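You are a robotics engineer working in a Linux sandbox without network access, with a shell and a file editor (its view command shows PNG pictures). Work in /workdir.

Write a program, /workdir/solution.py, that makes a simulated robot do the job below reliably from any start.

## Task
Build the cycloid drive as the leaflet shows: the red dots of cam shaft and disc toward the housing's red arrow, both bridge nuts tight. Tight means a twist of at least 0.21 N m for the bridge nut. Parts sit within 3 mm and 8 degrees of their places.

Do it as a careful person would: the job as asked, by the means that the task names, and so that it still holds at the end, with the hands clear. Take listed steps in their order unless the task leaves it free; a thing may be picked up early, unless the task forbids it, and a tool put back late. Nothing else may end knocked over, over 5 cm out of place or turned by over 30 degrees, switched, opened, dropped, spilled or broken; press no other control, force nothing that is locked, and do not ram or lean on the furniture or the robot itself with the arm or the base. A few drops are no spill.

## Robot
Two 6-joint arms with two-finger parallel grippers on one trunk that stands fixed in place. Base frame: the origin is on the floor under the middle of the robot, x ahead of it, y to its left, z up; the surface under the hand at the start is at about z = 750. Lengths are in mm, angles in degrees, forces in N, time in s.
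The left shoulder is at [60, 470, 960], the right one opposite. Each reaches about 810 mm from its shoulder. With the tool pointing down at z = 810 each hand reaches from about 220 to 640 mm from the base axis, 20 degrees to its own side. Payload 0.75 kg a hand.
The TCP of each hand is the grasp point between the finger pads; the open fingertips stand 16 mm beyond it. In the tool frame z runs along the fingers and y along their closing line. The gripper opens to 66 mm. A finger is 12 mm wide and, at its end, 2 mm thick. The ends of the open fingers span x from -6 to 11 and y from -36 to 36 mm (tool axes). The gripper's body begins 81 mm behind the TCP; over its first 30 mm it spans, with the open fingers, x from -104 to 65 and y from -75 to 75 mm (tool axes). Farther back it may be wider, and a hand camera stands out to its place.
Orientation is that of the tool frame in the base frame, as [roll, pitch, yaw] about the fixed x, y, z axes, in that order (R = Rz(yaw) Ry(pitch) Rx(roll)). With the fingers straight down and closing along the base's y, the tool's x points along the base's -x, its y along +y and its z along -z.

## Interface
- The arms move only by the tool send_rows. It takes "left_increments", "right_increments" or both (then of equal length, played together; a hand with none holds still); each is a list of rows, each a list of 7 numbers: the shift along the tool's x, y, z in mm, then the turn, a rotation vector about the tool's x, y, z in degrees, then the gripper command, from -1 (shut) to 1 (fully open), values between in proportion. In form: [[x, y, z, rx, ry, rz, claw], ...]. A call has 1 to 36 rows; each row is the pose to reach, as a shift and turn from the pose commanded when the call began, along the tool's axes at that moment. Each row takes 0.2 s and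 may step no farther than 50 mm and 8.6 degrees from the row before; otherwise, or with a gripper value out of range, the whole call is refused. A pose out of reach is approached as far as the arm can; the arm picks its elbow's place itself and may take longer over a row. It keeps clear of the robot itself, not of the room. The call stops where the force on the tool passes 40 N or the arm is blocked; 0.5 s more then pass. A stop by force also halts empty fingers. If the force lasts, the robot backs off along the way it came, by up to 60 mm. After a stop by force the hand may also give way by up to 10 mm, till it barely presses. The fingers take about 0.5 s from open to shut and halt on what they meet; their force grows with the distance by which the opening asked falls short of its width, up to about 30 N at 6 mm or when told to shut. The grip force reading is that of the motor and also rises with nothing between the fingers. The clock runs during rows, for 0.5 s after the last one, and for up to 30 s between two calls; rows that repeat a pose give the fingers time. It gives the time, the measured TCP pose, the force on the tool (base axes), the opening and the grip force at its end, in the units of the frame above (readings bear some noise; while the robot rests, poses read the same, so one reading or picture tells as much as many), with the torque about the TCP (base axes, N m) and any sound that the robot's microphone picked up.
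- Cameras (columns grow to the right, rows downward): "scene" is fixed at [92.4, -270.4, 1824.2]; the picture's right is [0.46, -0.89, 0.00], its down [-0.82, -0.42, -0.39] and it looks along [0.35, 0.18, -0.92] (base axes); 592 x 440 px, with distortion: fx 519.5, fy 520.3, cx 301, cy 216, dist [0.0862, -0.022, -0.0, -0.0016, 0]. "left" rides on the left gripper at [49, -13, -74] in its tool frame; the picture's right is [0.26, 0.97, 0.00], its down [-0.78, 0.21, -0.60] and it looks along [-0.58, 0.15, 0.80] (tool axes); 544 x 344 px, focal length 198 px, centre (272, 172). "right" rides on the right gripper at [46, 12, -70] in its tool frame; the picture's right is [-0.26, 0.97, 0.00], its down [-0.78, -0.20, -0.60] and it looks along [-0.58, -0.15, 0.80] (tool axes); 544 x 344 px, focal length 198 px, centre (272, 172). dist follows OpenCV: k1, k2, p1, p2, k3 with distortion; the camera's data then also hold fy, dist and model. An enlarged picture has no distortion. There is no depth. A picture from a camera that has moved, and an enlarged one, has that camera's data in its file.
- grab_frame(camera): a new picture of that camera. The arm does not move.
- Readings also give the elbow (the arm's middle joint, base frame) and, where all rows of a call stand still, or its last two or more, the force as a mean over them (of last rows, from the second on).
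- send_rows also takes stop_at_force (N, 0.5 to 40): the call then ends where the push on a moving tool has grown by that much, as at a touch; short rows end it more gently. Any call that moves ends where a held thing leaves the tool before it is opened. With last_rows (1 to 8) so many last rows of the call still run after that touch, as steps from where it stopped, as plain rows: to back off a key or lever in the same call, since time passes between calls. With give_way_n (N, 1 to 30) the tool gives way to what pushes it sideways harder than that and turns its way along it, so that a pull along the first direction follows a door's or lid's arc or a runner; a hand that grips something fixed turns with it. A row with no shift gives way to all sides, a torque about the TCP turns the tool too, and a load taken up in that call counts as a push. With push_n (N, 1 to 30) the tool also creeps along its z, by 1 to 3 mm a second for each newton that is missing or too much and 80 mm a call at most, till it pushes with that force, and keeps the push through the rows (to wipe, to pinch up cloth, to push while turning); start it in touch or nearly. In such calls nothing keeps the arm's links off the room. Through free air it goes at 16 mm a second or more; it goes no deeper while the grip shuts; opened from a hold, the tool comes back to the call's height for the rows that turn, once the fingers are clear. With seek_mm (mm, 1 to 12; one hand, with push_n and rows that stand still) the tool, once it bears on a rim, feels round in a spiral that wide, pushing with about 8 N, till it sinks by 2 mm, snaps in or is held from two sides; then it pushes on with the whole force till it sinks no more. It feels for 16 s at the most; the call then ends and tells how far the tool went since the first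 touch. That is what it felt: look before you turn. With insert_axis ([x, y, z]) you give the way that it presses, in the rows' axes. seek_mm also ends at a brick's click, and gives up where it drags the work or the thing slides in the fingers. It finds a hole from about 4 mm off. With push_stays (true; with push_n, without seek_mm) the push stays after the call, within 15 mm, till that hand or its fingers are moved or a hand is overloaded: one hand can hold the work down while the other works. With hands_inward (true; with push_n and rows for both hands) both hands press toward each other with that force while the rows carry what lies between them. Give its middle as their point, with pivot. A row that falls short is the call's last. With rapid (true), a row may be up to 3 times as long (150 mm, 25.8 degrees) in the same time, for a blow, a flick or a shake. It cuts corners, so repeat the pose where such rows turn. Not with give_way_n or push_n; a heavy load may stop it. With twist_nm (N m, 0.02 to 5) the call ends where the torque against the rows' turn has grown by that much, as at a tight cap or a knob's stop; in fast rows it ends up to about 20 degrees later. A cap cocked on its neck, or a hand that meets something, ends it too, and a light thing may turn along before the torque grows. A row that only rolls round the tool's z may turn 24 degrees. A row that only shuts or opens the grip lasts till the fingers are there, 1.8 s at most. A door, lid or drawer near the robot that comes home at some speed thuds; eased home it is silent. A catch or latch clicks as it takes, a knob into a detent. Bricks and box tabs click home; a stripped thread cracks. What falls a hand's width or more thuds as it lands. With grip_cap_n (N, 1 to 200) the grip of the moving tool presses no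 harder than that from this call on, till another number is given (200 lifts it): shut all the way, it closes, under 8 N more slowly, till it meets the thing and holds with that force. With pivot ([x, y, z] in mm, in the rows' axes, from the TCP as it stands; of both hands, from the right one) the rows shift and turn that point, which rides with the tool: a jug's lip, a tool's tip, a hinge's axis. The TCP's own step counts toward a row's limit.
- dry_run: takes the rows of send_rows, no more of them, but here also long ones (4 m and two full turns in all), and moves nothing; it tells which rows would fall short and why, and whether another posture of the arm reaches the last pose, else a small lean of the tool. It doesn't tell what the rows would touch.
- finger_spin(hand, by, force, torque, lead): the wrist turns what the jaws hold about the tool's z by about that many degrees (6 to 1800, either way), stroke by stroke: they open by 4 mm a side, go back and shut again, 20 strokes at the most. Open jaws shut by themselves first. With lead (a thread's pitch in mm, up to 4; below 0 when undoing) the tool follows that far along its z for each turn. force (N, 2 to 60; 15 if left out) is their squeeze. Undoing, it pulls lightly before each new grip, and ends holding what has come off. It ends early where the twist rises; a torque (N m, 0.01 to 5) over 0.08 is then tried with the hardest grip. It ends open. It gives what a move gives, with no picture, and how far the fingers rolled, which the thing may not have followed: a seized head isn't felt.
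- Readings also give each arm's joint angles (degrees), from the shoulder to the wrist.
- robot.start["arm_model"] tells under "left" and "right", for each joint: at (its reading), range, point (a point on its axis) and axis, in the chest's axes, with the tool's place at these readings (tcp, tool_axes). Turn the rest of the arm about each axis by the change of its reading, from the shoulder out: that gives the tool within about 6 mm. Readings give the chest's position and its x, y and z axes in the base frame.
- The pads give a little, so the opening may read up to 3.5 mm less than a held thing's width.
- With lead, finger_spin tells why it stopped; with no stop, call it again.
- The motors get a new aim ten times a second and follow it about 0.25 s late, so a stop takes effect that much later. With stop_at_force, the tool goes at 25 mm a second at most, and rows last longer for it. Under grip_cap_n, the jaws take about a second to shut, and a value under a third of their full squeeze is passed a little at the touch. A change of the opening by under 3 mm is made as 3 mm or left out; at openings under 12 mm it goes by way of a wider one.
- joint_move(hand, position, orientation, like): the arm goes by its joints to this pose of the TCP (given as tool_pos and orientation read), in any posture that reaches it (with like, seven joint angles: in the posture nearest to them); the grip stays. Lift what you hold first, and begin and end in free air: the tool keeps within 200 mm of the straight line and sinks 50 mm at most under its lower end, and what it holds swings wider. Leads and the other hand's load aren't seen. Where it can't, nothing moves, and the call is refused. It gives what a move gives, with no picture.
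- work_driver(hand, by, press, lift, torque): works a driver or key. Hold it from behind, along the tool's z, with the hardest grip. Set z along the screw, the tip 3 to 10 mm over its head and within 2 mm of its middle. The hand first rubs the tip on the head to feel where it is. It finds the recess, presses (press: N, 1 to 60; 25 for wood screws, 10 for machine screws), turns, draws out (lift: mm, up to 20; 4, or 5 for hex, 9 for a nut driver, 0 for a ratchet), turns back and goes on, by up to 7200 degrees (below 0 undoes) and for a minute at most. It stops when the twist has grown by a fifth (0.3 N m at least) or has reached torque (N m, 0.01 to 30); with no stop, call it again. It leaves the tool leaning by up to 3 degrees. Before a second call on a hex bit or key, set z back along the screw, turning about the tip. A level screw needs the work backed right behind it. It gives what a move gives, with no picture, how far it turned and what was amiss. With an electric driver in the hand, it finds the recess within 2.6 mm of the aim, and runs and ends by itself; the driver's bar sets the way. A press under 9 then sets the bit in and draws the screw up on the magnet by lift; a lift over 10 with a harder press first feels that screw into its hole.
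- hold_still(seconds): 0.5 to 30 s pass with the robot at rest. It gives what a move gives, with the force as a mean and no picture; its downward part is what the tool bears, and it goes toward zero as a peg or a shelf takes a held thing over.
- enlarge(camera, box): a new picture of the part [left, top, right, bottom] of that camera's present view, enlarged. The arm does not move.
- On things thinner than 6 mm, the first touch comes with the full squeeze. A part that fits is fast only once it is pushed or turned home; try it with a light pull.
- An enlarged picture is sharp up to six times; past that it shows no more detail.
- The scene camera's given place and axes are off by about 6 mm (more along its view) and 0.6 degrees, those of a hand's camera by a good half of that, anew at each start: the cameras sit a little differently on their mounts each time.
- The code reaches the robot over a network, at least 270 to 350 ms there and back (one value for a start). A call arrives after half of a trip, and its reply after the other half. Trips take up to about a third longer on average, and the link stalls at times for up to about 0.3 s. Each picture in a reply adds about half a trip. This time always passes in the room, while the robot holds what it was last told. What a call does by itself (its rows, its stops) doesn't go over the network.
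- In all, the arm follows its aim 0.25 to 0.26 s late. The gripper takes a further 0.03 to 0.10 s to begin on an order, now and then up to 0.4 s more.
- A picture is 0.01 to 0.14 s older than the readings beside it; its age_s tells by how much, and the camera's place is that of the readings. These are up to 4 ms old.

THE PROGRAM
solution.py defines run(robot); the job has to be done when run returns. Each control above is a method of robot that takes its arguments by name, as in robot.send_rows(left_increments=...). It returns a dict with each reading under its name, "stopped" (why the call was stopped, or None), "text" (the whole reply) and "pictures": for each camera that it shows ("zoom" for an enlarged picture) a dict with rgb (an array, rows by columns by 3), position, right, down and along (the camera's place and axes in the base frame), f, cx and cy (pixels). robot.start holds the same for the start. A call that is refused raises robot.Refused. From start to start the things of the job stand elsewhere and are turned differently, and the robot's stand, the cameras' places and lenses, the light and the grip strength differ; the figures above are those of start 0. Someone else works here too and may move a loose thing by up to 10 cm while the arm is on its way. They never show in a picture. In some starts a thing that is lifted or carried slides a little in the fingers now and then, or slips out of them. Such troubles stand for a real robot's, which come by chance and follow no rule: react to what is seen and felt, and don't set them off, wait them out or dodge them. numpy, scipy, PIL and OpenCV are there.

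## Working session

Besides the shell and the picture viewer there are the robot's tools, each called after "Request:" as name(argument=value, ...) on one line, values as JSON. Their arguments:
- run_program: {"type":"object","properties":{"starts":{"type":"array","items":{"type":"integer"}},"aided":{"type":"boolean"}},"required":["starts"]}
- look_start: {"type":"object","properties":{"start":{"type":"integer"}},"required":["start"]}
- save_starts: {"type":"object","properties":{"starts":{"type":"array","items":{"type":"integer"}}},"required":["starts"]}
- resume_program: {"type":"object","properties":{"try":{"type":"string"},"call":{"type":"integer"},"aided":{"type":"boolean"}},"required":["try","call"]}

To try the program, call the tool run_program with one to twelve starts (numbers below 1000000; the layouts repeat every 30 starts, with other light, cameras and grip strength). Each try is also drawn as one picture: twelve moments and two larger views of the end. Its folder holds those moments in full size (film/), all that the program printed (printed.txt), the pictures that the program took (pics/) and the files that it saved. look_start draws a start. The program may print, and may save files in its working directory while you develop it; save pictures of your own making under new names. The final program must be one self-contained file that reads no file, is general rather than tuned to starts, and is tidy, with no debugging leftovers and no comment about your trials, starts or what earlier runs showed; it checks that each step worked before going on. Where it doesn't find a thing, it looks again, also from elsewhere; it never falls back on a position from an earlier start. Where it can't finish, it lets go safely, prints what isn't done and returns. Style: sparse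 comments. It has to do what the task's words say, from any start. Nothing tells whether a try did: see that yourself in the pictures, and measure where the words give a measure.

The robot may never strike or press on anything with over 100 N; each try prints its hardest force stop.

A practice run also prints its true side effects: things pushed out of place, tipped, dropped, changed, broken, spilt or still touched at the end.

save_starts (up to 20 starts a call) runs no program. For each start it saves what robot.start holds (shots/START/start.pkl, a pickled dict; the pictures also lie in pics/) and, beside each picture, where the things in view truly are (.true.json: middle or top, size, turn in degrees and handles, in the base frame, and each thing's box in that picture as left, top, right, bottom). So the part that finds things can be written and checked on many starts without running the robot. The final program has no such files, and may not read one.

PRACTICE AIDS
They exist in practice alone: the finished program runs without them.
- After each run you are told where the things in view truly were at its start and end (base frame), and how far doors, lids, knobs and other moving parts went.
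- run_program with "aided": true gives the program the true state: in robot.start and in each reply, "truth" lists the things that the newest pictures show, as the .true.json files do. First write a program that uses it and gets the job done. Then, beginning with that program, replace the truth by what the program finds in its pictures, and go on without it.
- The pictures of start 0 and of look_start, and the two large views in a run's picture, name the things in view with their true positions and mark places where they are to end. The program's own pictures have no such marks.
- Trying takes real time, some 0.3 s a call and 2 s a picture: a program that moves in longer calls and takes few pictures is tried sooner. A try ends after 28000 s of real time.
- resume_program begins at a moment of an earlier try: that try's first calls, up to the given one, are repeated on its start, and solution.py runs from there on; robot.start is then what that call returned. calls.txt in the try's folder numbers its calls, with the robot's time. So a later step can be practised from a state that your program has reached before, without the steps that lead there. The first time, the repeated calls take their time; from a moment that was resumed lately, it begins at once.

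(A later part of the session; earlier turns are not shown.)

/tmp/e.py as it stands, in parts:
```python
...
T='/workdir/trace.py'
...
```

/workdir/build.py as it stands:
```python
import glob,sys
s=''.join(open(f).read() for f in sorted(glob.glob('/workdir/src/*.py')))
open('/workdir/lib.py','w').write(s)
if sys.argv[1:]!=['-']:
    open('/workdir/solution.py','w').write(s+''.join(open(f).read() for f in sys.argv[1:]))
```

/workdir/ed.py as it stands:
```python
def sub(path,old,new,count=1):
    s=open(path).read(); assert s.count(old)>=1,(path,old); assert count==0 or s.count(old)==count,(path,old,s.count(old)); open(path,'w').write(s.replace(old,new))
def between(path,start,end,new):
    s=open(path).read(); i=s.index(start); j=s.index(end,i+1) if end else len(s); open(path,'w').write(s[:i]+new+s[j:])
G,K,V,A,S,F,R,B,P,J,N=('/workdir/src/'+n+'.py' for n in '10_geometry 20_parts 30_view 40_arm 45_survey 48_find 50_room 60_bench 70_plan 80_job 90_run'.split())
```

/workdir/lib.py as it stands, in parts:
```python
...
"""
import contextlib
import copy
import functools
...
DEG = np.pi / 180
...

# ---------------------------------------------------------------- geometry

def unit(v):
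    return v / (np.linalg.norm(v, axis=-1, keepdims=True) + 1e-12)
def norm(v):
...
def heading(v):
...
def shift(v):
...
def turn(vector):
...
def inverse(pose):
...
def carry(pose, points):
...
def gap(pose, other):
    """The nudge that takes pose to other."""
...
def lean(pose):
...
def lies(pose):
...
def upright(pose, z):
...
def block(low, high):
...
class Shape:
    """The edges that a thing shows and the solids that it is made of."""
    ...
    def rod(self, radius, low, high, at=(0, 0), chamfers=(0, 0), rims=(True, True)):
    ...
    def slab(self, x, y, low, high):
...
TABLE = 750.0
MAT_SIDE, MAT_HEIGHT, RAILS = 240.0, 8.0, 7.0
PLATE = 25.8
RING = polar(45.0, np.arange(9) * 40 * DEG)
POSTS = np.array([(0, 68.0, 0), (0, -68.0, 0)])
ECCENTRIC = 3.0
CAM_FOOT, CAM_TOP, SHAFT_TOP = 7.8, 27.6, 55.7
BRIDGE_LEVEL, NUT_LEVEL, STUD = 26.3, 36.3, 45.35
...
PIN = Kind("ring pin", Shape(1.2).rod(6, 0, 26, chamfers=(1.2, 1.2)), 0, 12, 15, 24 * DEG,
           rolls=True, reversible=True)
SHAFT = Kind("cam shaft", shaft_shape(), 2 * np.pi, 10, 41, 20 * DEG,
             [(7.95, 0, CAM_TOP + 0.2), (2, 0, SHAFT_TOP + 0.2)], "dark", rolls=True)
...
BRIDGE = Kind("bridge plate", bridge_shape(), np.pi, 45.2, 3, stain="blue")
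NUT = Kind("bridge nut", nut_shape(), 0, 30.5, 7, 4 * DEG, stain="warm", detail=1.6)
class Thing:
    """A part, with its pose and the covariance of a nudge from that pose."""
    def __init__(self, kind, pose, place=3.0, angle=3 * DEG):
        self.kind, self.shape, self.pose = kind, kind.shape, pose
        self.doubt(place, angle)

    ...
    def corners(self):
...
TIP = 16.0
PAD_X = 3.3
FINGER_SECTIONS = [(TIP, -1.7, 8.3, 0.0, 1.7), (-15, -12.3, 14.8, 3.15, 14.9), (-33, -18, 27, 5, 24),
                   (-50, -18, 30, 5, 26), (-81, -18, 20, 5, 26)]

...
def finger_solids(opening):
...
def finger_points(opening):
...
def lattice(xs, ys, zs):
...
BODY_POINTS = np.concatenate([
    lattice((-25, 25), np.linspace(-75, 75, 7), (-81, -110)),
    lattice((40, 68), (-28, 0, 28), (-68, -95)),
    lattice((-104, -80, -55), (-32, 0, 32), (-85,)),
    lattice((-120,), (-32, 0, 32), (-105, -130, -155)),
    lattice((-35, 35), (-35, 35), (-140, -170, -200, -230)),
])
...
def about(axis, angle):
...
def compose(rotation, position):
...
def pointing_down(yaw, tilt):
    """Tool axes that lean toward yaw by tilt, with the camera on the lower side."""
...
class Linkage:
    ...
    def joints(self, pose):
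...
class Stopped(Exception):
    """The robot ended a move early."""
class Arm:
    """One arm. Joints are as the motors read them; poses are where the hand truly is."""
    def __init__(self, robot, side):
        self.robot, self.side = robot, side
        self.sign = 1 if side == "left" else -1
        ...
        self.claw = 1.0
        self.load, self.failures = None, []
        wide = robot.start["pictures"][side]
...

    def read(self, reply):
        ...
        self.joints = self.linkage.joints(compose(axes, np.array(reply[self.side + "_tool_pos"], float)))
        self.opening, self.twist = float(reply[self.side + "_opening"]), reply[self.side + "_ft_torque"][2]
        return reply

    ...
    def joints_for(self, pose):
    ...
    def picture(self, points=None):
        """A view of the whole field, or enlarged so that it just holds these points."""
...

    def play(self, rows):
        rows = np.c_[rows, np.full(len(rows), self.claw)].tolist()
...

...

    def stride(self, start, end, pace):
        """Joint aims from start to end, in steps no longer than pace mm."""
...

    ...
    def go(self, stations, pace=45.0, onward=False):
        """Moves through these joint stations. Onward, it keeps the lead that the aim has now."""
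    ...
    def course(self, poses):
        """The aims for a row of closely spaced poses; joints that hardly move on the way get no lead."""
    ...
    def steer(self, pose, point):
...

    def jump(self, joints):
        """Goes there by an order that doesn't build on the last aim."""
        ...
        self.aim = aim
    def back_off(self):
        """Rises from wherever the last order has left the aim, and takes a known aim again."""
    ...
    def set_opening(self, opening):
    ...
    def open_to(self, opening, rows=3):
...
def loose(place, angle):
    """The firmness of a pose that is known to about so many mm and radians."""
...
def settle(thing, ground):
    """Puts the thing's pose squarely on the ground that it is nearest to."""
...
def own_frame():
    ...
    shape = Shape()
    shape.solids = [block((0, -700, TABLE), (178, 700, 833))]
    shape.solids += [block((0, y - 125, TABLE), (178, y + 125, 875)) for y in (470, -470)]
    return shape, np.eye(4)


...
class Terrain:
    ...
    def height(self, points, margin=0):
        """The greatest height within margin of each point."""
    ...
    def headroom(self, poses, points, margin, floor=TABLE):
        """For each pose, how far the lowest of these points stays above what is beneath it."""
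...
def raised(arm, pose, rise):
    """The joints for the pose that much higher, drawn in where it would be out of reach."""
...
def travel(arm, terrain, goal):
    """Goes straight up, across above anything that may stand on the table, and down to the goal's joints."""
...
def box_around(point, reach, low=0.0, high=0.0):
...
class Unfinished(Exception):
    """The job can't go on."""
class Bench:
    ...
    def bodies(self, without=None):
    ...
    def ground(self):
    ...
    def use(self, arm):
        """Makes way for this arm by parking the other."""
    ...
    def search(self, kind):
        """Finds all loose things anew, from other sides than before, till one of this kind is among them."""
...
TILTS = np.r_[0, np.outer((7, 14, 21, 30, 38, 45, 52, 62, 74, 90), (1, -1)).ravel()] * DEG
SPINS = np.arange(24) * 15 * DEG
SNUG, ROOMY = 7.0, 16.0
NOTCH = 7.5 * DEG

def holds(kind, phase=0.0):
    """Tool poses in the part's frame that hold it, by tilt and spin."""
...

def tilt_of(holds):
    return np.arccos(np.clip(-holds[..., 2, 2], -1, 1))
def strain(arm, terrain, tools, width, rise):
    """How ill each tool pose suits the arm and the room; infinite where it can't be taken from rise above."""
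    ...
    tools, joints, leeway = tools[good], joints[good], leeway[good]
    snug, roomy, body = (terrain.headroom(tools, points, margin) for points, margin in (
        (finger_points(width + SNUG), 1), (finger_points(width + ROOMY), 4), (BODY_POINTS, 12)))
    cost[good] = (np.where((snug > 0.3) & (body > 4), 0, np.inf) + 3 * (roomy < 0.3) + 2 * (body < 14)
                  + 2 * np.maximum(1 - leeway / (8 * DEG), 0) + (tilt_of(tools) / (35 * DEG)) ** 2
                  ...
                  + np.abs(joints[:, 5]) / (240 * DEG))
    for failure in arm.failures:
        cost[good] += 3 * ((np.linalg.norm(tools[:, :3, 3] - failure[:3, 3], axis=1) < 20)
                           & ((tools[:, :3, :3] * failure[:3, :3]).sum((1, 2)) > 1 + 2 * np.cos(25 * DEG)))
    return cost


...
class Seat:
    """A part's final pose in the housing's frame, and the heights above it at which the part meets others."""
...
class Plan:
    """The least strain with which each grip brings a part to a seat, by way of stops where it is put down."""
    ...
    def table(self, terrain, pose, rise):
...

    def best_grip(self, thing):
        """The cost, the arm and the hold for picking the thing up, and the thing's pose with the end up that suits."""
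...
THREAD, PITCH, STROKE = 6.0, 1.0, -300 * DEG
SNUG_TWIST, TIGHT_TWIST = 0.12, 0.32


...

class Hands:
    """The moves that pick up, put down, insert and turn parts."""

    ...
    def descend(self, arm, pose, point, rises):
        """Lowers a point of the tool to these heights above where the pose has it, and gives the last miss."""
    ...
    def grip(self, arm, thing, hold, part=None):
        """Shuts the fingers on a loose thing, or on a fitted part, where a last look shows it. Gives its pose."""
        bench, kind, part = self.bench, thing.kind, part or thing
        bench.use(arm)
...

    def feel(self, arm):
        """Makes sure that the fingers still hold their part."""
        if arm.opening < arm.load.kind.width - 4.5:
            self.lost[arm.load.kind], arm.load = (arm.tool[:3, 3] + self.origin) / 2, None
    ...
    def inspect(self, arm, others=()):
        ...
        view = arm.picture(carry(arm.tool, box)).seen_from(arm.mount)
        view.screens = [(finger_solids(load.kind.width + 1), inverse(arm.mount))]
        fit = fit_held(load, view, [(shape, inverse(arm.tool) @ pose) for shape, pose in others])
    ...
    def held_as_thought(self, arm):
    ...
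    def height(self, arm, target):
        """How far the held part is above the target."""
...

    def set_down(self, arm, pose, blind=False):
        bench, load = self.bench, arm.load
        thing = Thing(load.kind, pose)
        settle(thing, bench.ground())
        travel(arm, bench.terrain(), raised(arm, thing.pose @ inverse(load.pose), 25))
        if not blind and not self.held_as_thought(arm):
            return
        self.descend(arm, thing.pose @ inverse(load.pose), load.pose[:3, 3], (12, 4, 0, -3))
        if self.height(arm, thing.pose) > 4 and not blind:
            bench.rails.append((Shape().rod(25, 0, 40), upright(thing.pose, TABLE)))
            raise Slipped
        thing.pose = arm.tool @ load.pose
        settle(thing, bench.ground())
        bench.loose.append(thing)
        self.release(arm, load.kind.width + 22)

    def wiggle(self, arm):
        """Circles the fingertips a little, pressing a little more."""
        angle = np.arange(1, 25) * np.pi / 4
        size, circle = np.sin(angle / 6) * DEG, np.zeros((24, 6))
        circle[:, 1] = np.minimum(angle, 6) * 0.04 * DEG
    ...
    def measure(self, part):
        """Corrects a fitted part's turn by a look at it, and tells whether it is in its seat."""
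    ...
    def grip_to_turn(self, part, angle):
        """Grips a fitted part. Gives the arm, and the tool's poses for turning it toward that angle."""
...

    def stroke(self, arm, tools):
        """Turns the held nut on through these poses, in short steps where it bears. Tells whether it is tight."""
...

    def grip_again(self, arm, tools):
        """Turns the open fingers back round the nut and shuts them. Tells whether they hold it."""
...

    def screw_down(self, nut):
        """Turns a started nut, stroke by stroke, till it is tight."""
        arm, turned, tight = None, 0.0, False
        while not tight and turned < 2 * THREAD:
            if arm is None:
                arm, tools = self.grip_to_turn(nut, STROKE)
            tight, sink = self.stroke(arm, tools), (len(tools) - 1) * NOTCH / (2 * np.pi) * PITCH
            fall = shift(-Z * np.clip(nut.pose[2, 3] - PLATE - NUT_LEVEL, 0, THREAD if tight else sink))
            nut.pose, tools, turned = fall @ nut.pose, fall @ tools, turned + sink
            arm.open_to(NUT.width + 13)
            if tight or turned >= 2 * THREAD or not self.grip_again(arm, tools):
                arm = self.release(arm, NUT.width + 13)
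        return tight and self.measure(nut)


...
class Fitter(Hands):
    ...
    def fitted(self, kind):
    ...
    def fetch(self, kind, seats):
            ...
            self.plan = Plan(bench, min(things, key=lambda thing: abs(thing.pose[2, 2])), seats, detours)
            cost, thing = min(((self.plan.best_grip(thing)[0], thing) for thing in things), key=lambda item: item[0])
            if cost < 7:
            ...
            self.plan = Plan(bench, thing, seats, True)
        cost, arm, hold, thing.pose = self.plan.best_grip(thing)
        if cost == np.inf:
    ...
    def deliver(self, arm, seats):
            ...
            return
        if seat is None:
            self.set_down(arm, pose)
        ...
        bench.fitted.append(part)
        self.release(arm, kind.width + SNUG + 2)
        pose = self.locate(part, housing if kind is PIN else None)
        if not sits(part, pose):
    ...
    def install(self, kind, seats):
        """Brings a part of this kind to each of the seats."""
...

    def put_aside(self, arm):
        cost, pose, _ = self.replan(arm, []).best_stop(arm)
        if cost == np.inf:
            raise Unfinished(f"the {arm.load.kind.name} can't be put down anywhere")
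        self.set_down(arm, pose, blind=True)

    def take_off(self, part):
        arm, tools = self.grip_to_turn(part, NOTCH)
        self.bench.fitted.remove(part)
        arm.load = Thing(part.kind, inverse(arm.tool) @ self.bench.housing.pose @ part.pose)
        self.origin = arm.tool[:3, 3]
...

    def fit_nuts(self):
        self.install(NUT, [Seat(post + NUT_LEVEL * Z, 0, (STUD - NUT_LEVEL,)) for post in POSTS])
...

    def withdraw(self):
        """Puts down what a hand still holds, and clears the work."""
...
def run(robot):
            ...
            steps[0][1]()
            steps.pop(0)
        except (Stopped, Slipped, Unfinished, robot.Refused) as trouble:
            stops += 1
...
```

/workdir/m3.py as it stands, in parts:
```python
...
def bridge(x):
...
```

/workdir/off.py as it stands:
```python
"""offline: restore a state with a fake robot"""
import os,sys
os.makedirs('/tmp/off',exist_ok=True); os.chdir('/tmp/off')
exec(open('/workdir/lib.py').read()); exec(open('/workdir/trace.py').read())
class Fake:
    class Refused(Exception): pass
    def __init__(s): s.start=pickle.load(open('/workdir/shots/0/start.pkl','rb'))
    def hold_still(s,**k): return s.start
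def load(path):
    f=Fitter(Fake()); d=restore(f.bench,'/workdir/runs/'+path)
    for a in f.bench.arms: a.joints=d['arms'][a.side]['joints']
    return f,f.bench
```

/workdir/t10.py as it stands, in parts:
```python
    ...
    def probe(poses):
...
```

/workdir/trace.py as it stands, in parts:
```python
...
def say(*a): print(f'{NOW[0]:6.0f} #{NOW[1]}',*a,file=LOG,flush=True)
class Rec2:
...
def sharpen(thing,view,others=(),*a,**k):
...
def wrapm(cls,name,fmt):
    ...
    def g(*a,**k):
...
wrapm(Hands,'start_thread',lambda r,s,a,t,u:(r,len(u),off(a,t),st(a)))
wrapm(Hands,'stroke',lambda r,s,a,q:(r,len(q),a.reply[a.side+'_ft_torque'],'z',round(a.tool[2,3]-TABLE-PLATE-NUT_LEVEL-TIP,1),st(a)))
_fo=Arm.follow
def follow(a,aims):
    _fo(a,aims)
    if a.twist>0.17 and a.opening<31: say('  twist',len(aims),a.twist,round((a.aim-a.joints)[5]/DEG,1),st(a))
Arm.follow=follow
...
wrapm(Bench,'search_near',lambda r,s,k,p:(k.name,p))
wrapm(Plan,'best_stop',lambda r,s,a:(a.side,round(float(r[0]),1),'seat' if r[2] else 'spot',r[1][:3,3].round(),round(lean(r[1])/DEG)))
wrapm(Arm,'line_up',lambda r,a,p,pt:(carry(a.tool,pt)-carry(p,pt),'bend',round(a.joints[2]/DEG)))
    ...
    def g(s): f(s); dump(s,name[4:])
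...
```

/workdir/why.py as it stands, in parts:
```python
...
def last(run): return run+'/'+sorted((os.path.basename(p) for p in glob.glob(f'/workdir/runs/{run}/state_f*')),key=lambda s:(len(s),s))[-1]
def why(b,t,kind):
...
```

```bash
cd /workdir && sed -i 's/f407/f406/' g7.py && python3 g7.py; cat > g8.py <<'E'
exec(open('/workdir/lib.py').read()); import pickle,re
np.set_printoptions(precision=0,suppress=True,linewidth=200)
for name,yaw,tilt,poses,text in pickle.load(open('runs/036_start40/probe.pkl','rb')):
    m=re.search(r'\(row (\d+): (.*?); short by ([\d.]+)',text)
    if not m: print(name,round(yaw/DEG),tilt,'all ok' if 'every' in text else text[:80]); continue
    k=int(m.group(1))-7; T=poses[max(k,0)]
    F=carry(T,finger_points(20)); Bp=carry(T,BODY_POINTS)
    def d(P):
        if name=='plate': return np.hypot(np.maximum(P[:,0]-176,0),np.maximum(P[:,2]-829,0))
        return np.hypot(P[:,0]-60,P[:,1]-470)
    i=d(Bp).argmin(); j=d(F).argmin()
    print(name,round(yaw/DEG),tilt,k,m.group(2)[-22:],m.group(3),'tcp',T[:3,3] if name=='plate' else round(d(T[None,:3,3])[0]),'fing',round(d(F)[j]),F[j][2].round(),'body',round(d(Bp)[i]),BODY_POINTS[i],Bp[i][2].round())
E
python3 g8.py
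```

```text
f406 pick 18.7 [205. 258. 768.] 0 shaft in tool frame [[108.0, 138.0, -45.0], [108.0, 138.0, -30.0], [108.0, 138.0, -17.0]] [-56.  24. 130.  -1.  24. 118.]
f406 stop 18.7 [361. 161. 776.] 0 shaft in tool frame [[53.0, 4.0, -37.0], [53.0, 4.0, -22.0], [53.0, 4.0, -9.0]] [-46.  44.  89.  -1.  45. -94.]
f428 pick 10.2 [352. 149. 774.] 38 shaft in tool frame [[-6.0, -6.0, -55.0], [-15.0, -6.0, -43.0], [-23.0, -6.0, -33.0]] [-63.  53.  82.  39.  63.  44.]
f428 stop 10.2 [331.  27. 777.] 52 shaft in tool frame [[-39.0, 98.0, -10.0], [-27.0, 98.0, -1.0], [-16.0, 98.0, 7.0]] [ -76.   63.   69.   58.   65. -129.]
plate 0 -30 29  meet the robot's body 5.0 tcp [184. 200. 768.] fing 0 758.0 body 19 [ 40. -28. -68.] 847.0
foot 0 -30 all ok
plate 0 0 25  meet the robot's body 6.0 tcp [200. 200. 768.] fing 0 801.0 body 7 [ 40. -28. -68.] 836.0
foot 0 0 29  meet the robot's body 7.0 tcp 164 fing 126 818.0 body 91 [ 68.  28. -68.] 836.0
plate 0 25 8  meet the robot's body 4.0 tcp [268. 200. 768.] fing 42 817.0 body 0 [ 68. -28. -95.] 825.0
foot 0 25 15  meet the robot's body 5.0 tcp 220 fing 161 817.0 body 88 [  35.   35. -230.] 962.0
plate 0 45 4  meet the robot's body 4.0 tcp [284. 200. 768.] fing 44 797.0 body 0 [ 68. -28. -95.] 787.0
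plate 30 -30 24  meet the robot's body 4.0 tcp [204. 200. 768.] fing 5 810.0 body 22 [ 40.  28. -68.] 847.0
foot 30 -30 all ok
plate 30 0 19  meet the robot's body 7.0 tcp [224. 200. 768.] fing 4 818.0 body 7 [ 40.  28. -68.] 836.0
foot 30 0 26  meet the robot's body 6.0 tcp 176 fing 129 818.0 body 107 [ 25.  75. -81.] 849.0
plate 30 25 12  meet the robot's body 4.0 tcp [252. 200. 768.] fing 14 817.0 body 0 [ 68.   0. -68.] 801.0
foot 30 25 19  meet the robot's body 5.0 tcp 204 fing 145 817.0 body 102 [  25.   75. -110.] 857.0
plate 30 45 5  meet the robot's body 5.0 tcp [280. 200. 768.] fing 31 797.0 body 0 [  25.   50. -110.] 828.0
plate 60 -30 19  meet the robot's body 5.0 tcp [224. 200. 768.] fing 15 810.0 body 14 [-25.  75. -81.] 826.0
foot 60 -30 26  meet the robot's body 3.0 tcp 176 fing 140 826.0 body 110 [ 25.  75. -81.] 851.0
plate 60 0 16  meet the robot's body 6.0 tcp [236. 200. 768.] fing 14 818.0 body 7 [ 68.  28. -68.] 836.0
foot 60 0 22  meet the robot's body 3.0 tcp 192 fing 153 818.0 body 114 [ 25.  75. -81.] 849.0
plate 60 25 10  meet the robot's body 6.0 tcp [260. 200. 768.] fing 28 817.0 body 2 [ 25.  75. -81.] 831.0
foot 60 25 17  meet the robot's body 7.0 tcp 212 fing 173 826.0 body 134 [ -25.   75. -110.] 878.0
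plate 60 45 6  meet the robot's body 6.0 tcp [276. 200. 768.] fing 37 797.0 body 0 [ 25.  75. -81.] 808.0
foot 60 45 12  meet the robot's body 4.0 tcp 232 fing 192 799.0 body 153 [-25.  75. -81.] 843.0
plate 90 -30 13  meet the robot's body 6.0 tcp [248. 200. 768.] fing 36 826.0 body 0 [-25.  75. -81.] 826.0
foot 90 -30 20  meet the robot's body 6.0 tcp 200 fing 153 816.0 body 113 [-25.  75. -81.] 826.0
plate 90 0 17  meet the robot's body 5.0 tcp [232. 200. 768.] fing 20 818.0 body 20 [-25.  75. -81.] 849.0
foot 90 0 23  meet the robot's body 6.0 tcp 188 fing 148 818.0 body 109 [-25.  75. -81.] 849.0
plate 90 25 13  meet the robot's body 5.0 tcp [248. 200. 768.] fing 36 801.0 body 2 [ 25.  75. -81.] 831.0
foot 90 25 20  meet the robot's body 6.0 tcp 200 fing 168 806.0 body 138 [-25.  75. -81.] 852.0
plate 90 45 13  meet the robot's body 5.0 tcp [248. 200. 768.] fing 36 782.0 body 0 [ 25.  75. -81.] 808.0
foot 90 45 20  meet the robot's body 5.0 tcp 200 fing 173 804.0 body 156 [-25.  75. -81.] 843.0
foot 120 -30 14  meet the robot's body 4.0 tcp 224 fing 164 816.0 body 112 [-120.   32. -130.] 821.0
foot 120 0 23  meet the robot's body 7.0 tcp 188 fing 152 818.0 body 92 [-120.   32. -105.] 873.0
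foot 120 25 26  meet the robot's body 5.0 tcp 176 fing 154 806.0 body 107 [-120.   32. -105.] 914.0
foot 120 45 28  meet the robot's body 4.0 tcp 168 fing 151 758.0 body 138 [-104.   32.  -85.] 902.0
plate 150 -30 -1 (1 is at the shoulder) 8.0 tcp [300. 200. 768.] fing 64 816.0 body 0 [-104.   32.  -85.] 790.0
plate 150 0 -1 (1 is at the shoulder) 5.0 tcp [300. 200. 768.] fing 90 818.0 body 30 [-104.   32.  -85.] 853.0
plate 180 -30 0  meet the robot's body 37.0 tcp [300. 200. 768.] fing 76 816.0 body 0 [-104.  -32.  -85.] 790.0
plate 180 0 -1 (1 is at the shoulder) 10.0 tcp [300. 200. 768.] fing 106 801.0 body 31 [-104.  -32.  -85.] 853.0
foot 180 0 -1 (1 is at the shoulder) 3.0 tcp 280 fing 252 818.0 body 157 [-120.  -32. -105.] 873.0
plate 180 25 -1 (1 is at the shoulder) 10.0 tcp [300. 200. 768.] fing 116 754.0 body 89 [-104.  -32.  -85.] 889.0
plate 180 45 -1 (1 is at the shoulder) 8.0 tcp [300. 200. 768.] fing 111 758.0 body 132 [-104.  -32.  -85.] 902.0
plate 210 -30 0  meet the robot's body 37.0 tcp [300. 200. 768.] fing 64 816.0 body 0 [-104.  -32.  -85.] 790.0
foot 210 -30 1  meet the robot's body 4.0 tcp 276 fing 218 816.0 body 170 [ -25.  -75. -110.] 851.0
plate 210 0 18  meet the robot's body 3.0 tcp [228. 200. 768.] fing 18 818.0 body 20 [-25. -75. -81.] 849.0
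foot 210 0 26  meet the robot's body 5.0 tcp 176 fing 137 818.0 body 103 [-120.  -32. -105.] 873.0
plate 210 25 24  meet the robot's body 5.0 tcp [204. 200. 768.] fing 9 806.0 body 23 [-25. -75. -81.] 852.0
foot 210 25 all ok
plate 210 45 25  meet the robot's body 3.0 tcp [200. 200. 768.] fing 7 758.0 body 25 [-25. -75. -81.] 843.0
foot 210 45 all ok
plate 240 -30 8  meet the robot's body 6.0 tcp [268. 200. 768.] fing 37 816.0 body 0 [-25. -75. -81.] 826.0
foot 240 -30 14  meet the robot's body 4.0 tcp 224 fing 185 802.0 body 146 [  25.  -75. -110.] 876.0
plate 240 0 15  meet the robot's body 3.0 tcp [240. 200. 768.] fing 24 818.0 body 20 [-25. -75. -81.] 849.0
foot 240 0 23  meet the robot's body 7.0 tcp 188 fing 150 818.0 body 110 [-25. -75. -81.] 849.0
plate 240 25 19  meet the robot's body 6.0 tcp [224. 200. 768.] fing 17 806.0 body 12 [ 25. -75. -81.] 831.0
foot 240 25 26  meet the robot's body 5.0 tcp 176 fing 142 821.0 body 107 [-25. -75. -81.] 852.0
plate 240 45 21  meet the robot's body 7.0 tcp [216. 200. 768.] fing 16 804.0 body 13 [ 25. -75. -81.] 808.0
foot 240 45 28  meet the robot's body 5.0 tcp 168 fing 137 804.0 body 114 [-25. -75. -81.] 843.0
plate 270 -30 13  meet the robot's body 5.0 tcp [248. 200. 768.] fing 36 826.0 body 0 [-25. -75. -81.] 826.0
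foot 270 -30 20  meet the robot's body 6.0 tcp 200 fing 166 810.0 body 143 [ 25. -75. -81.] 851.0
plate 270 0 17  meet the robot's body 6.0 tcp [232. 200. 768.] fing 20 818.0 body 20 [-25. -75. -81.] 849.0
foot 270 0 23  meet the robot's body 4.0 tcp 188 fing 145 818.0 body 109 [ 25. -75. -81.] 849.0
plate 270 25 13  meet the robot's body 5.0 tcp [248. 200. 768.] fing 36 801.0 body 2 [ 25. -75. -81.] 831.0
foot 270 25 20  meet the robot's body 6.0 tcp 200 fing 153 817.0 body 113 [  25.  -75. -110.] 857.0
plate 270 45 13  meet the robot's body 4.0 tcp [248. 200. 768.] fing 36 782.0 body 0 [ 25. -75. -81.] 808.0
foot 270 45 20  meet the robot's body 6.0 tcp 200 fing 152 797.0 body 113 [ 25. -75. -81.] 808.0
plate 300 -30 19  meet the robot's body 5.0 tcp [224. 200. 768.] fing 15 810.0 body 14 [-25. -75. -81.] 826.0
foot 300 -30 26  meet the robot's body 4.0 tcp 176 fing 150 810.0 body 139 [ 68. -28. -68.] 861.0
plate 300 0 15  meet the robot's body 3.0 tcp [240. 200. 768.] fing 18 818.0 body 9 [ 68. -28. -68.] 836.0
foot 300 0 22  meet the robot's body 4.0 tcp 192 fing 146 818.0 body 124 [ 68. -28. -68.] 836.0
foot 300 25 17  meet the robot's body 7.0 tcp 212 fing 150 817.0 body 107 [  35.  -35. -230.] 962.0
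plate 330 -30 24  meet the robot's body 4.0 tcp [204. 200. 768.] fing 5 810.0 body 22 [ 40. -28. -68.] 847.0
foot 330 -30 all ok
plate 330 0 19  meet the robot's body 7.0 tcp [224. 200. 768.] fing 4 818.0 body 7 [ 40. -28. -68.] 836.0
foot 330 0 26  meet the robot's body 6.0 tcp 176 fing 143 818.0 body 105 [ 68. -28. -68.] 836.0
plate 330 25 9  meet the robot's body 3.0 tcp [264. 200. 768.] fing 26 817.0 body 0 [ 68. -28. -68.] 801.0
```

```bash
cd /workdir && cp -r src src_bak3 && cat > /tmp/e.py <<'E'
exec(open('/workdir/ed.py').read())
# geometry / parts
sub(G,"import contextlib\n","import collections\nimport contextlib\n")
sub(K,"self.kind, self.shape, self.pose = kind, kind.shape, pose\n","self.kind, self.shape, self.width, self.pose = kind, kind.shape, kind.width, pose\n")
sub(A,"PAD_X = 3.3\n","PAD_X = 3.3\nPAD = np.array([PAD_X, 0, TIP - 2])\n")
sub(A,"lattice((-25, 25), np.linspace(-75, 75, 7), (-81, -110)),","lattice((-25, 0, 25), np.linspace(-75, 75, 7), (-81, -110)),")
sub(A,"lattice((-35, 35), (-35, 35), (-140, -170, -200, -230)),","lattice((-35, 0, 35), (-35, 0, 35), (-140, -170, -200, -230)),")
sub(A,"self.load, self.failures = None, []","self.load, self.failures, self.barred = None, [], []")
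sub(A,"""self.opening, self.twist = float(reply[self.side + "_opening"]), reply[self.side + "_ft_torque"][2]""",
"""self.opening, self.twist = float(reply[self.side + "_opening"]), -axes[:, 2] @ reply[self.side + "_ft_torque"]""")
between(A,"    def play(self, rows):","    def stride(",'''    def rows_for(self, path):
        steps = inverse(self.linkage.pose(self.aim)) @ self.linkage.pose(np.array(path))
        return np.c_[steps[:, :3, 3], Rotation.from_matrix(steps[:, :3, :3]).as_rotvec(degrees=True)]

    def order(self, rows):
        return {self.side + "_increments": np.c_[rows, np.full(len(rows), self.claw)].tolist()}

    def play(self, rows):
        return self.read(self.robot.send_rows(**self.order(rows)))["stopped"]

    def may_reach(self, pose):
        """Whether the robot lets the hand come that near to its body."""
        above, there = self.joints_for(np.array([shift(Z * 90) @ pose, shift([-4, 0, -3]) @ pose]))
        text = self.robot.dry_run(**self.order(self.rows_for([*np.linspace(self.aim, above, 9)[1:], there])))["text"]
        return not ("robot's body" in text and "last pose" in text)

    def send(self, path):
        """Plays a list of joint aims, one a row."""
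        for first in range(0, len(path), 36):
            rows, self.aim = self.rows_for(path[first:first + 36]), path[first:first + 36][-1]
            reason = self.play(rows)
            lag = gap(self.linkage.pose(self.joints), self.linkage.pose(self.aim))
            if reason or "out of reach" in self.reply["text"] or norm(lag[:3]) > 45 or norm(lag[3:]) > 9 * DEG:
                self.back_off()
                raise Stopped(reason or "a pose was out of reach")

''')
sub(A,"    def jump(self, joints):",'''    def unwind(self):
        self.send([np.r_[self.aim[:5], self.joints[5]]])

    def jump(self, joints):''')
sub(R,'''    shape.solids = [block((0, -700, TABLE), (178, 700, 833))]
    shape.solids += [block((0, y - 125, TABLE), (178, y + 125, 875)) for y in (470, -470)]
''','''    shape.solids = [block((0, -700, TABLE), (178, 700, 833))]
    for y in (470, -470):
        shape.rod(120, TABLE, 843, (60, y)).rod(98, TABLE, 900, (60, y))
''')
# plan
between(P,"def holds(kind, phase=0.0):","def tilt_of(",'''Grip = collections.namedtuple("Grip", "cost arm hold pose width")


def pinches(point, axes, depth, across=PAD_X):
    """Tool poses with these axes, whose fingertips reach past the point by depth."""
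    return compose(axes, point - across * axes[..., 0] - (TIP - np.asarray(depth))[..., None] * axes[..., 2])


def round_holds(point, tilts, phase, across=PAD_X):
    depth = np.interp(np.arcsin(np.abs(np.sin(tilts))), (45 * DEG, 90 * DEG), (0.7, 3.5))
    return pinches(point, pointing_down(phase + SPINS, tilts[:, None]), depth[:, None], across)


def holds(kind, phase=0.0):
    """Tool poses in the part's frame that hold it, by tilt and spin."""
    tilts = TILTS[np.abs(TILTS) < (91 if kind.rolls else 31) * DEG]
    return round_holds(Z * kind.level, tilts, phase, 1.2 if kind is NUT else PAD_X)


def makeshifts(kind, phase):
    """Other holds, with their widths, for a part that rolls and lies where the usual ones can't get at it."""
    tilts = np.arange(-140, 141, 10) * DEG
    if kind is SHAFT:
        cam = np.array([ECCENTRIC, 0, (CAM_FOOT + CAM_TOP) / 2])
        return [(18, round_holds(cam, tilts, phase))] + [(10, round_holds(Z * z, tilts, phase)) for z in (35, 42, 51)]
    endwise = pointing_down(phase + SPINS, np.pi / 2) @ about(2, np.array([[1], [-1]]) * np.pi / 2)
    return [(kind.height, pinches(kind.middle, endwise, 2.0))] + [
        (kind.width, round_holds(Z * z, tilts, phase)) for z in (kind.level, kind.height - 4)]


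''')
sub(P,'''    snug, roomy, body = (terrain.headroom(tools, points, margin) for points, margin in (
        (finger_points(width + SNUG), 1), (finger_points(width + ROOMY), 4), (BODY_POINTS, 12)))
''','''    swept = np.r_[finger_points(width + SNUG), finger_points(width if width > 20 else 0)[::4]]
    snug, roomy, body = (terrain.headroom(tools, points, margin) for points, margin in (
        (swept, 1), (finger_points(width + ROOMY), 4), (BODY_POINTS, 12)))
''')
between(P,"    for failure in arm.failures:","    return cost\n",'''    for poses, fee, angle in (arm.failures, 3, 25 * DEG), (arm.barred, np.inf, 12 * DEG):
        for pose in poses:
            cost[good] += np.where((np.linalg.norm(tools[:, :3, 3] - pose[:3, 3], axis=1) < 20)
                                   & ((tools[:, :3, :3] * pose[:3, :3]).sum((1, 2)) > 1 + 2 * np.cos(angle)), fee, 0)
''')
between(P,"    def best_grip(self, thing):",None,'''    def either_end(self, thing):
        poses = [thing.pose] + [thing.pose @ shift(2 * self.kind.middle) @ turn(X * np.pi)] * self.kind.reversible
        return [pose @ turn(Z * heading(pose[2])) if self.kind.reversible and lies(pose) else pose for pose in poses]

    def best_grip(self, thing):
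        """How to pick the thing up. The grip's pose is the thing's, with the end up that suits."""
        terrain, options = self.bench.terrain(thing), []
        for pose in self.either_end(thing):
            cost = self.table(terrain, pose, 20) + self.onward
            side, *hold = np.unravel_index(cost.argmin(), cost.shape)
            options.append(Grip(cost.min(), self.bench.arms[side], self.holds[tuple(hold)], pose, self.kind.width))
        return min(options, key=lambda grip: grip.cost)

    def any_grip(self, thing):
        """The best grip, or a makeshift if that one is poor."""
        terrain, options = self.bench.terrain(thing), [self.best_grip(thing)]
        if options[0].cost > 20 and self.kind.rolls:
            for arm, pose in itertools.product(self.bench.arms, self.either_end(thing)):
                for width, others in makeshifts(self.kind, heading(pose[2])):
                    others = others.reshape(-1, 4, 4)
                    cost = strain(arm, terrain, pose @ others, width, 20) + 6
                    options += [Grip(cost[k] + self.best_stop(arm, others[k], width)[0], arm, others[k], pose, width)
                                for k in np.argsort(cost)[:2] if cost[k] < np.inf]
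        return min(options, key=lambda grip: grip.cost)

    def best_stop(self, arm, hold, width, drop=2.0):
        """Where to take a part in this hold: the cost, a pose, and its seat if it is one."""
        cost = self.fees + self.seated * (tilt_of(hold) / self.kind.slant) ** 2 + np.minimum(
            self.values, np.where(self.seated, np.inf, 100))
        for which, lift, rise in ((self.seated, 0, self.rise), (~self.seated, drop, 20)):
            cost[which] += strain(arm, self.terrain, shift(Z * lift) @ self.poses[which] @ hold, width, rise)
        return cost.min(), self.poses[cost.argmin()], self.seats[cost.argmin()]
''')
# job
sub(J,"SNUG_TWIST, TIGHT_TWIST = 0.12, 0.32\n","SNUG_TWIST, TIGHT_TWIST, FIRM_TWIST = 0.12, 0.26, 0.32\n")
sub(J,"class Hands:\n",'''def tight(twists):
    """Whether these readings, which hold some friction of the wrist, show a nut to be tight."""
    first, second, third = sorted(twists + [0, 0, 0], reverse=True)[:3]
    return (first + second) / 2 > FIRM_TWIST or third > TIGHT_TWIST


class Hands:
''')
between(J,"        bench, kind, part = self.bench, thing.kind, part or thing","    def feel(",'''        bench, kind, width, part = self.bench, thing.kind, thing.width, part or thing
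        bench.use(arm)
        tool = thing.pose @ hold
        roomy = bench.terrain(part).headroom(tool, finger_points(width + ROOMY), 3) > 0.3
        arm.set_opening(width + (ROOMY if roomy else SNUG))
        over = thing.corners[:, 2].max() - carry(tool, finger_points(width))[:, 2].min()
        arm.failures.append(tool)
        travel(arm, bench.terrain(), raised(arm, tool, over + 20))
        seen = Thing(kind, thing.pose, np.array([4, 4, 1.5]), np.array([1.5, 1.5, 3]) * DEG)
        fit = sharpen(seen, arm.picture(box_around(thing.middle, kind.span / 2 + 9)), bench.bodies(part), 9)
        if fit.score < 0.45 or norm(seen.middle - thing.middle) > 9:
            return None
        for _ in range(3):
            miss = self.descend(arm, seen.pose @ hold, PAD, (max(over + 3, 14), 6, 1))
            if norm(miss) > 1.5:
                miss = arm.steer(seen.pose @ hold, PAD)
            if norm(miss) < 2.5:
                break
        if norm(miss) < 4.5:
            arm.open_to(0)
        if not width - 4.5 < arm.opening < width + 2.5:
            self.release(arm, width + (ROOMY if roomy else SNUG))
            return None
        arm.failures.pop()
        return seen.pose

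    def release(self, arm, opening):
        arm.load = None
        with contextlib.suppress(Stopped):
            arm.open_to(opening)
            arm.go([raised(arm, arm.tool, 15), raised(arm, arm.tool, 42)], (8, 20))

    def pick(self, thing, grip):
        arm, thing.pose, thing.width = grip.arm, grip.pose, grip.width
        pose = self.grip(arm, thing, grip.hold)
        self.bench.loose.remove(thing)
        if pose is None:
            self.lost[thing.kind] = thing.middle
            return
        pose = inverse(arm.tool) @ pose
        arm.load = Thing(thing.kind, shift(-Y * carry(pose @ grip.hold, PAD)) @ pose)
        arm.load.width, self.origin = grip.width, thing.middle
        if thing.kind is BRIDGE:
            self.bench.rails.append((Shape().slab(32, 60, -RAILS, 0), thing.pose))

''')
sub(J,"if arm.opening < arm.load.kind.width - 4.5:","if arm.opening < arm.load.width - 4.5:")
sub(J,"finger_solids(load.kind.width + 1)","finger_solids(load.width + 1)")
between(J,"    def set_down(","    def wiggle(",'''    def set_down(self, arm, pose, blind=False):
        bench, load = self.bench, arm.load
        thing = Thing(load.kind, pose)
        settle(thing, bench.ground())
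        arm.failures.append(thing.pose @ inverse(load.pose))
        travel(arm, bench.terrain(), raised(arm, arm.failures[-1], 25))
        if not blind and not self.held_as_thought(arm):
            arm.failures.pop()
            return
        self.descend(arm, thing.pose @ inverse(load.pose), load.pose[:3, 3], (12, 4, 0, -3))
        if self.height(arm, thing.pose) > 5 and not blind:
            bench.rails.append((Shape().rod(25, 0, 40), upright(thing.pose, TABLE)))
            raise Slipped
        arm.failures.pop()
        thing.pose = arm.tool @ load.pose
        settle(thing, bench.ground())
        bench.loose.append(thing)
        self.release(arm, load.width + 22)

''')
between(J,"    def stroke(self","    def grip_again(",'''    def stroke(self, arm, tools, twists):
        """Turns the held nut through these poses, in short steps once it bears. Tells whether it went all the way."""
        aims, count, bears = arm.course(tools)[1:], 1, False
        while len(aims) and not tight(twists) and arm.opening > NUT.width - 2.5:
            arm.follow(aims[:count])
            twists.append(arm.twist)
            bears |= arm.twist > SNUG_TWIST
            aims, count = aims[count:], 1 if bears and max(twists[-3:]) > SNUG_TWIST else 3
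        if bears:
            arm.unwind()
        return not len(aims)

''')
between(J,"    def screw_down(self","\n\n# ------",'''    def screw_down(self, nut):
        """Turns a started nut, stroke by stroke, and tells whether it got tight and is down on the bridge."""
        arm, turned, twists = None, 0.0, []
        while not tight(twists) and turned < 2 * THREAD:
            if arm is None:
                arm, tools = self.grip_to_turn(nut, STROKE)
            whole, sink = self.stroke(arm, tools, twists), (len(tools) - 1) * NOTCH / (2 * np.pi) * PITCH
            fall = shift(-Z * np.clip(nut.pose[2, 3] - PLATE - NUT_LEVEL, 0, THREAD if tight(twists) else sink))
            nut.pose, tools, turned = fall @ nut.pose, fall @ tools, turned + sink
            arm.open_to(NUT.width + 13)
            if tight(twists) or turned >= 2 * THREAD or not (whole and self.grip_again(arm, tools)):
                arm = self.release(arm, NUT.width + 13)
        return tight(twists) and self.measure(nut)
''')
sub(J,"cost, thing = min(((self.plan.best_grip(thing)[0], thing) for thing in things), key=lambda item: item[0])","cost, thing = min(((self.plan.best_grip(thing).cost, thing) for thing in things), key=lambda item: item[0])")
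between(J,"        cost, arm, hold, thing.pose = self.plan.best_grip(thing)","        if seat is None:",'''        self.pick(thing, self.choose_grip(thing))

    def choose_grip(self, thing):
        for _ in range(40):
            grip = self.plan.any_grip(thing)
            if grip.cost == np.inf:
                break
            self.bench.use(grip.arm)
            grip.arm.set_opening(grip.width + ROOMY)
            if grip.arm.may_reach(grip.pose @ grip.hold):
                return grip
            grip.arm.barred.append(grip.pose @ grip.hold)
        raise Unfinished(f"no grip suits the {thing.kind.name}")

    def replan(self, arm, seats):
        return Plan(self.bench, Thing(arm.load.kind, arm.tool @ arm.load.pose), seats, True)

    def deliver(self, arm, seats):
        """Takes the held part to a seat, or to a spot where it can be gripped better."""
        bench, kind, held = self.bench, arm.load.kind, (arm, inverse(arm.load.pose), arm.load.width)
        plan, self.plan = self.plan, None
        if plan is None or plan.best_stop(*held)[0] > 9:
            plan = self.replan(arm, seats)
        cost, pose, seat = plan.best_stop(*held)
        if cost == np.inf:
            self.put_aside(arm)
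            return
''')
sub(J,"self.release(arm, kind.width + SNUG + 2)\n        pose = self.locate","self.release(arm, arm.load.width + SNUG + 2)\n        pose = self.locate")
between(J,"    def put_aside(self, arm):","    def take_off(",'''    def put_aside(self, arm):
        plan = self.replan(arm, [])
        for drop in (2, 6, 12):
            cost, pose, _ = plan.best_stop(arm, inverse(arm.load.pose), arm.load.width, drop)
            if cost < np.inf:
                self.set_down(arm, pose, blind=True)
                return
        raise Unfinished(f"the {arm.load.kind.name} can't be put down anywhere")

''')
between(J,"    def fit_nuts(self):","    def withdraw(",'''    def tighten(self, nut):
        for _ in range(4):
            with contextlib.suppress(Stopped):
                if self.screw_down(nut):
                    return
        raise Unfinished("a bridge nut does not get tight")

    def fit_nuts(self):
        self.install(NUT, [Seat(post + NUT_LEVEL * Z, 0, (STUD - NUT_LEVEL,)) for post in POSTS])
        first, second = self.fitted(NUT)
        for nut in (second, first, second):
            self.tighten(nut)

''')
sub(N,'''            steps.pop(0)
''','''            steps, stops = steps[1:], 0
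''')
T='/workdir/trace.py'
sub(T,"wrapm(Hands,'stroke',lambda r,s,a,q:(r,len(q),a.reply[a.side+'_ft_torque'],","wrapm(Hands,'stroke',lambda r,s,a,q,tw:(r,len(q),np.array(tw[-4:]),")
sub(T,"say('  twist',len(aims),a.twist,","say('  twist',len(aims),round(a.twist,2),")
sub(T,"wrapm(Plan,'best_stop',lambda r,s,a:(a.side,round(float(r[0]),1),'seat' if r[2] else 'spot',r[1][:3,3].round(),round(lean(r[1])/DEG)))",
"""_bs=Plan.best_stop
def best_stop(s,a,*x):
    r=_bs(s,a,*x)
    if a.load: say('  best_stop',a.side,round(float(r[0]),1),'seat' if r[2] else 'spot',r[1][:3,3].round(),round(lean(r[1])/DEG))
    return r
Plan.best_stop=best_stop
wrapm(Plan,'any_grip',lambda r,s,t:(round(float(r.cost),1),r.arm.side,'width',r.width,'at',carry(r.hold,PAD).round(),'hand tilt',round(float(tilt_of(r.pose@r.hold))/DEG)))
_mr=Arm.may_reach
def may_reach(a,p):
    r=_mr(a,p)
    if not r: say('  BARRED',p[:3,3])
    return r
Arm.may_reach=may_reach""")
E
python3 /tmp/e.py && python3 build.py - && cat > g9.py <<'E'
exec(open('/workdir/why.py').read().split("if __name__")[0])
for run,kind in (('035_start32',PIN),('035_start58',PIN),('035_start57',SHAFT),('035_start40',PIN),('035_start43',SHAFT)):
    f,b=load(last(run)); 
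    for t in [t for t in b.loose if t.kind is kind]:
        seats=[Seat(hole - 8 * Z, 0, (8,)) for hole in RING] if kind is PIN else [Seat(-CAM_FOOT * Z, 0, (CAM_FOOT,))]
        seats=[s for s in seats if all(norm(p.pose[:2,3]-s.pose[:2,3])>5 for p in b.fitted)]
        t0=time.time(); p=Plan(b,t,seats,True); t1=time.time(); g0=p.best_grip(t); g=p.any_grip(t); t2=time.time()
        c,stop,seat=p.best_stop(g.arm,g.hold,g.width)
        print(run,t.middle,t.pose[:3,2],'std',round(g0.cost,1),'any',round(g.cost,1),g.arm.side,g.width,carry(g.hold,PAD).round(),'tilt',round(tilt_of(g.hold)/DEG),round(tilt_of(g.pose@g.hold)/DEG),'stop',round(c,1),stop[:3,3].round(),round(lean(stop)/DEG),f'{t1-t0:.1f}s {t2-t1:.1f}s')
E
python3 g9.py
```

```text
Traceback (most recent call last):
  File "/tmp/e.py", line 5, in <module>
    sub(A,"PAD_X = 3.3\n","PAD_X = 3.3\nPAD = np.array([PAD_X, 0, TIP - 2])\n")
    ~~~^^^^^^^^^^^^^^^^^^^^^^^^^^^^^^^^^^^^^^^^^^^^^^^^^^^^^^^^^^^^^^^^^^^^^^^^
  File "<string>", line 2, in sub
AssertionError: ('/workdir/src/40_arm.py', 'PAD_X = 3.3\n')
python3.13: can't open file '/workdir/g9.py': [Errno 2] No such file or directory
```

```bash
cd /workdir && cp src_bak3/* src/ && sed -i 's/^sub(A,"PAD_X/sub(K,"PAD_X/; s/^sub(A,"lattice/sub(K,"lattice/' /tmp/e.py && python3 /tmp/e.py && python3 build.py - ; cat > g9.py <<'E'
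exec(open('/workdir/why.py').read().split("if __name__")[0])
for run,kind in (('035_start32',PIN),('035_start58',PIN),('035_start57',SHAFT),('035_start40',PIN),('035_start43',SHAFT)):
    f,b=load(last(run)); 
    for t in [t for t in b.loose if t.kind is kind]:
        seats=[Seat(hole - 8 * Z, 0, (8,)) for hole in RING] if kind is PIN else [Seat(-CAM_FOOT * Z, 0, (CAM_FOOT,))]
        seats=[s for s in seats if all(norm(p.pose[:2,3]-s.pose[:2,3])>5 for p in b.fitted)]
        t0=time.time(); p=Plan(b,t,seats,True); t1=time.time(); g0=p.best_grip(t); g=p.any_grip(t); t2=time.time()
        c,stop,seat=p.best_stop(g.arm,g.hold,g.width)
        print(run,t.middle,t.pose[:3,2],'std',round(g0.cost,1),'any',round(g.cost,1),g.arm.side,g.width,carry(g.hold,PAD).round(),'tilt',round(tilt_of(g.hold)/DEG),round(tilt_of(g.pose@g.hold)/DEG),'stop',round(c,1),stop[:3,3].round(),round(lean(stop)/DEG),f'{t1-t0:.1f}s {t2-t1:.1f}s')
E
python3 g9.py
```

```text
035_start32 [276.22 170.81 756.  ] [ 0.48 -0.88  0.  ] std inf any 29.4 left 12 [-1.  0. 22.] tilt 80 10 stop 18.2 [353. -60. 756.] 90 0.9s 0.4s
035_start58 [254.19 384.74 756.  ] [-0.35 -0.94  0.  ] std 17.6 any 17.6 left 12 [-2.  0. 15.] tilt 90 0 stop 17.2 [349. 159. 764.] 90 0.9s 0.3s
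035_start57 [546.73  37.02 757.26] [1.   0.02 0.  ] std inf any 32.0 left 18 [ 3.  0. 18.] tilt 110 25 stop 24.7 [300. 200. 764.] 90 0.7s 0.4s
035_start40 [188.27  78.06 756.  ] [-0.85 -0.52  0.  ] std inf any 32.4 left 12 [ 0.  0. 22.] tilt 60 30 stop 19.6 [380. 253. 764.] 90 0.9s 0.3s
035_start43 [505.16 125.08 757.69] [ 0.78  0.62 -0.  ] std 26.1 any 26.1 left 10 [-1. -1. 41.] tilt 90 15 stop 23.2 [430.  80. 764.] 90 0.5s 0.3s
```

```bash
cd /workdir && python3 build.py trace.py
```

```text
(no output)
```

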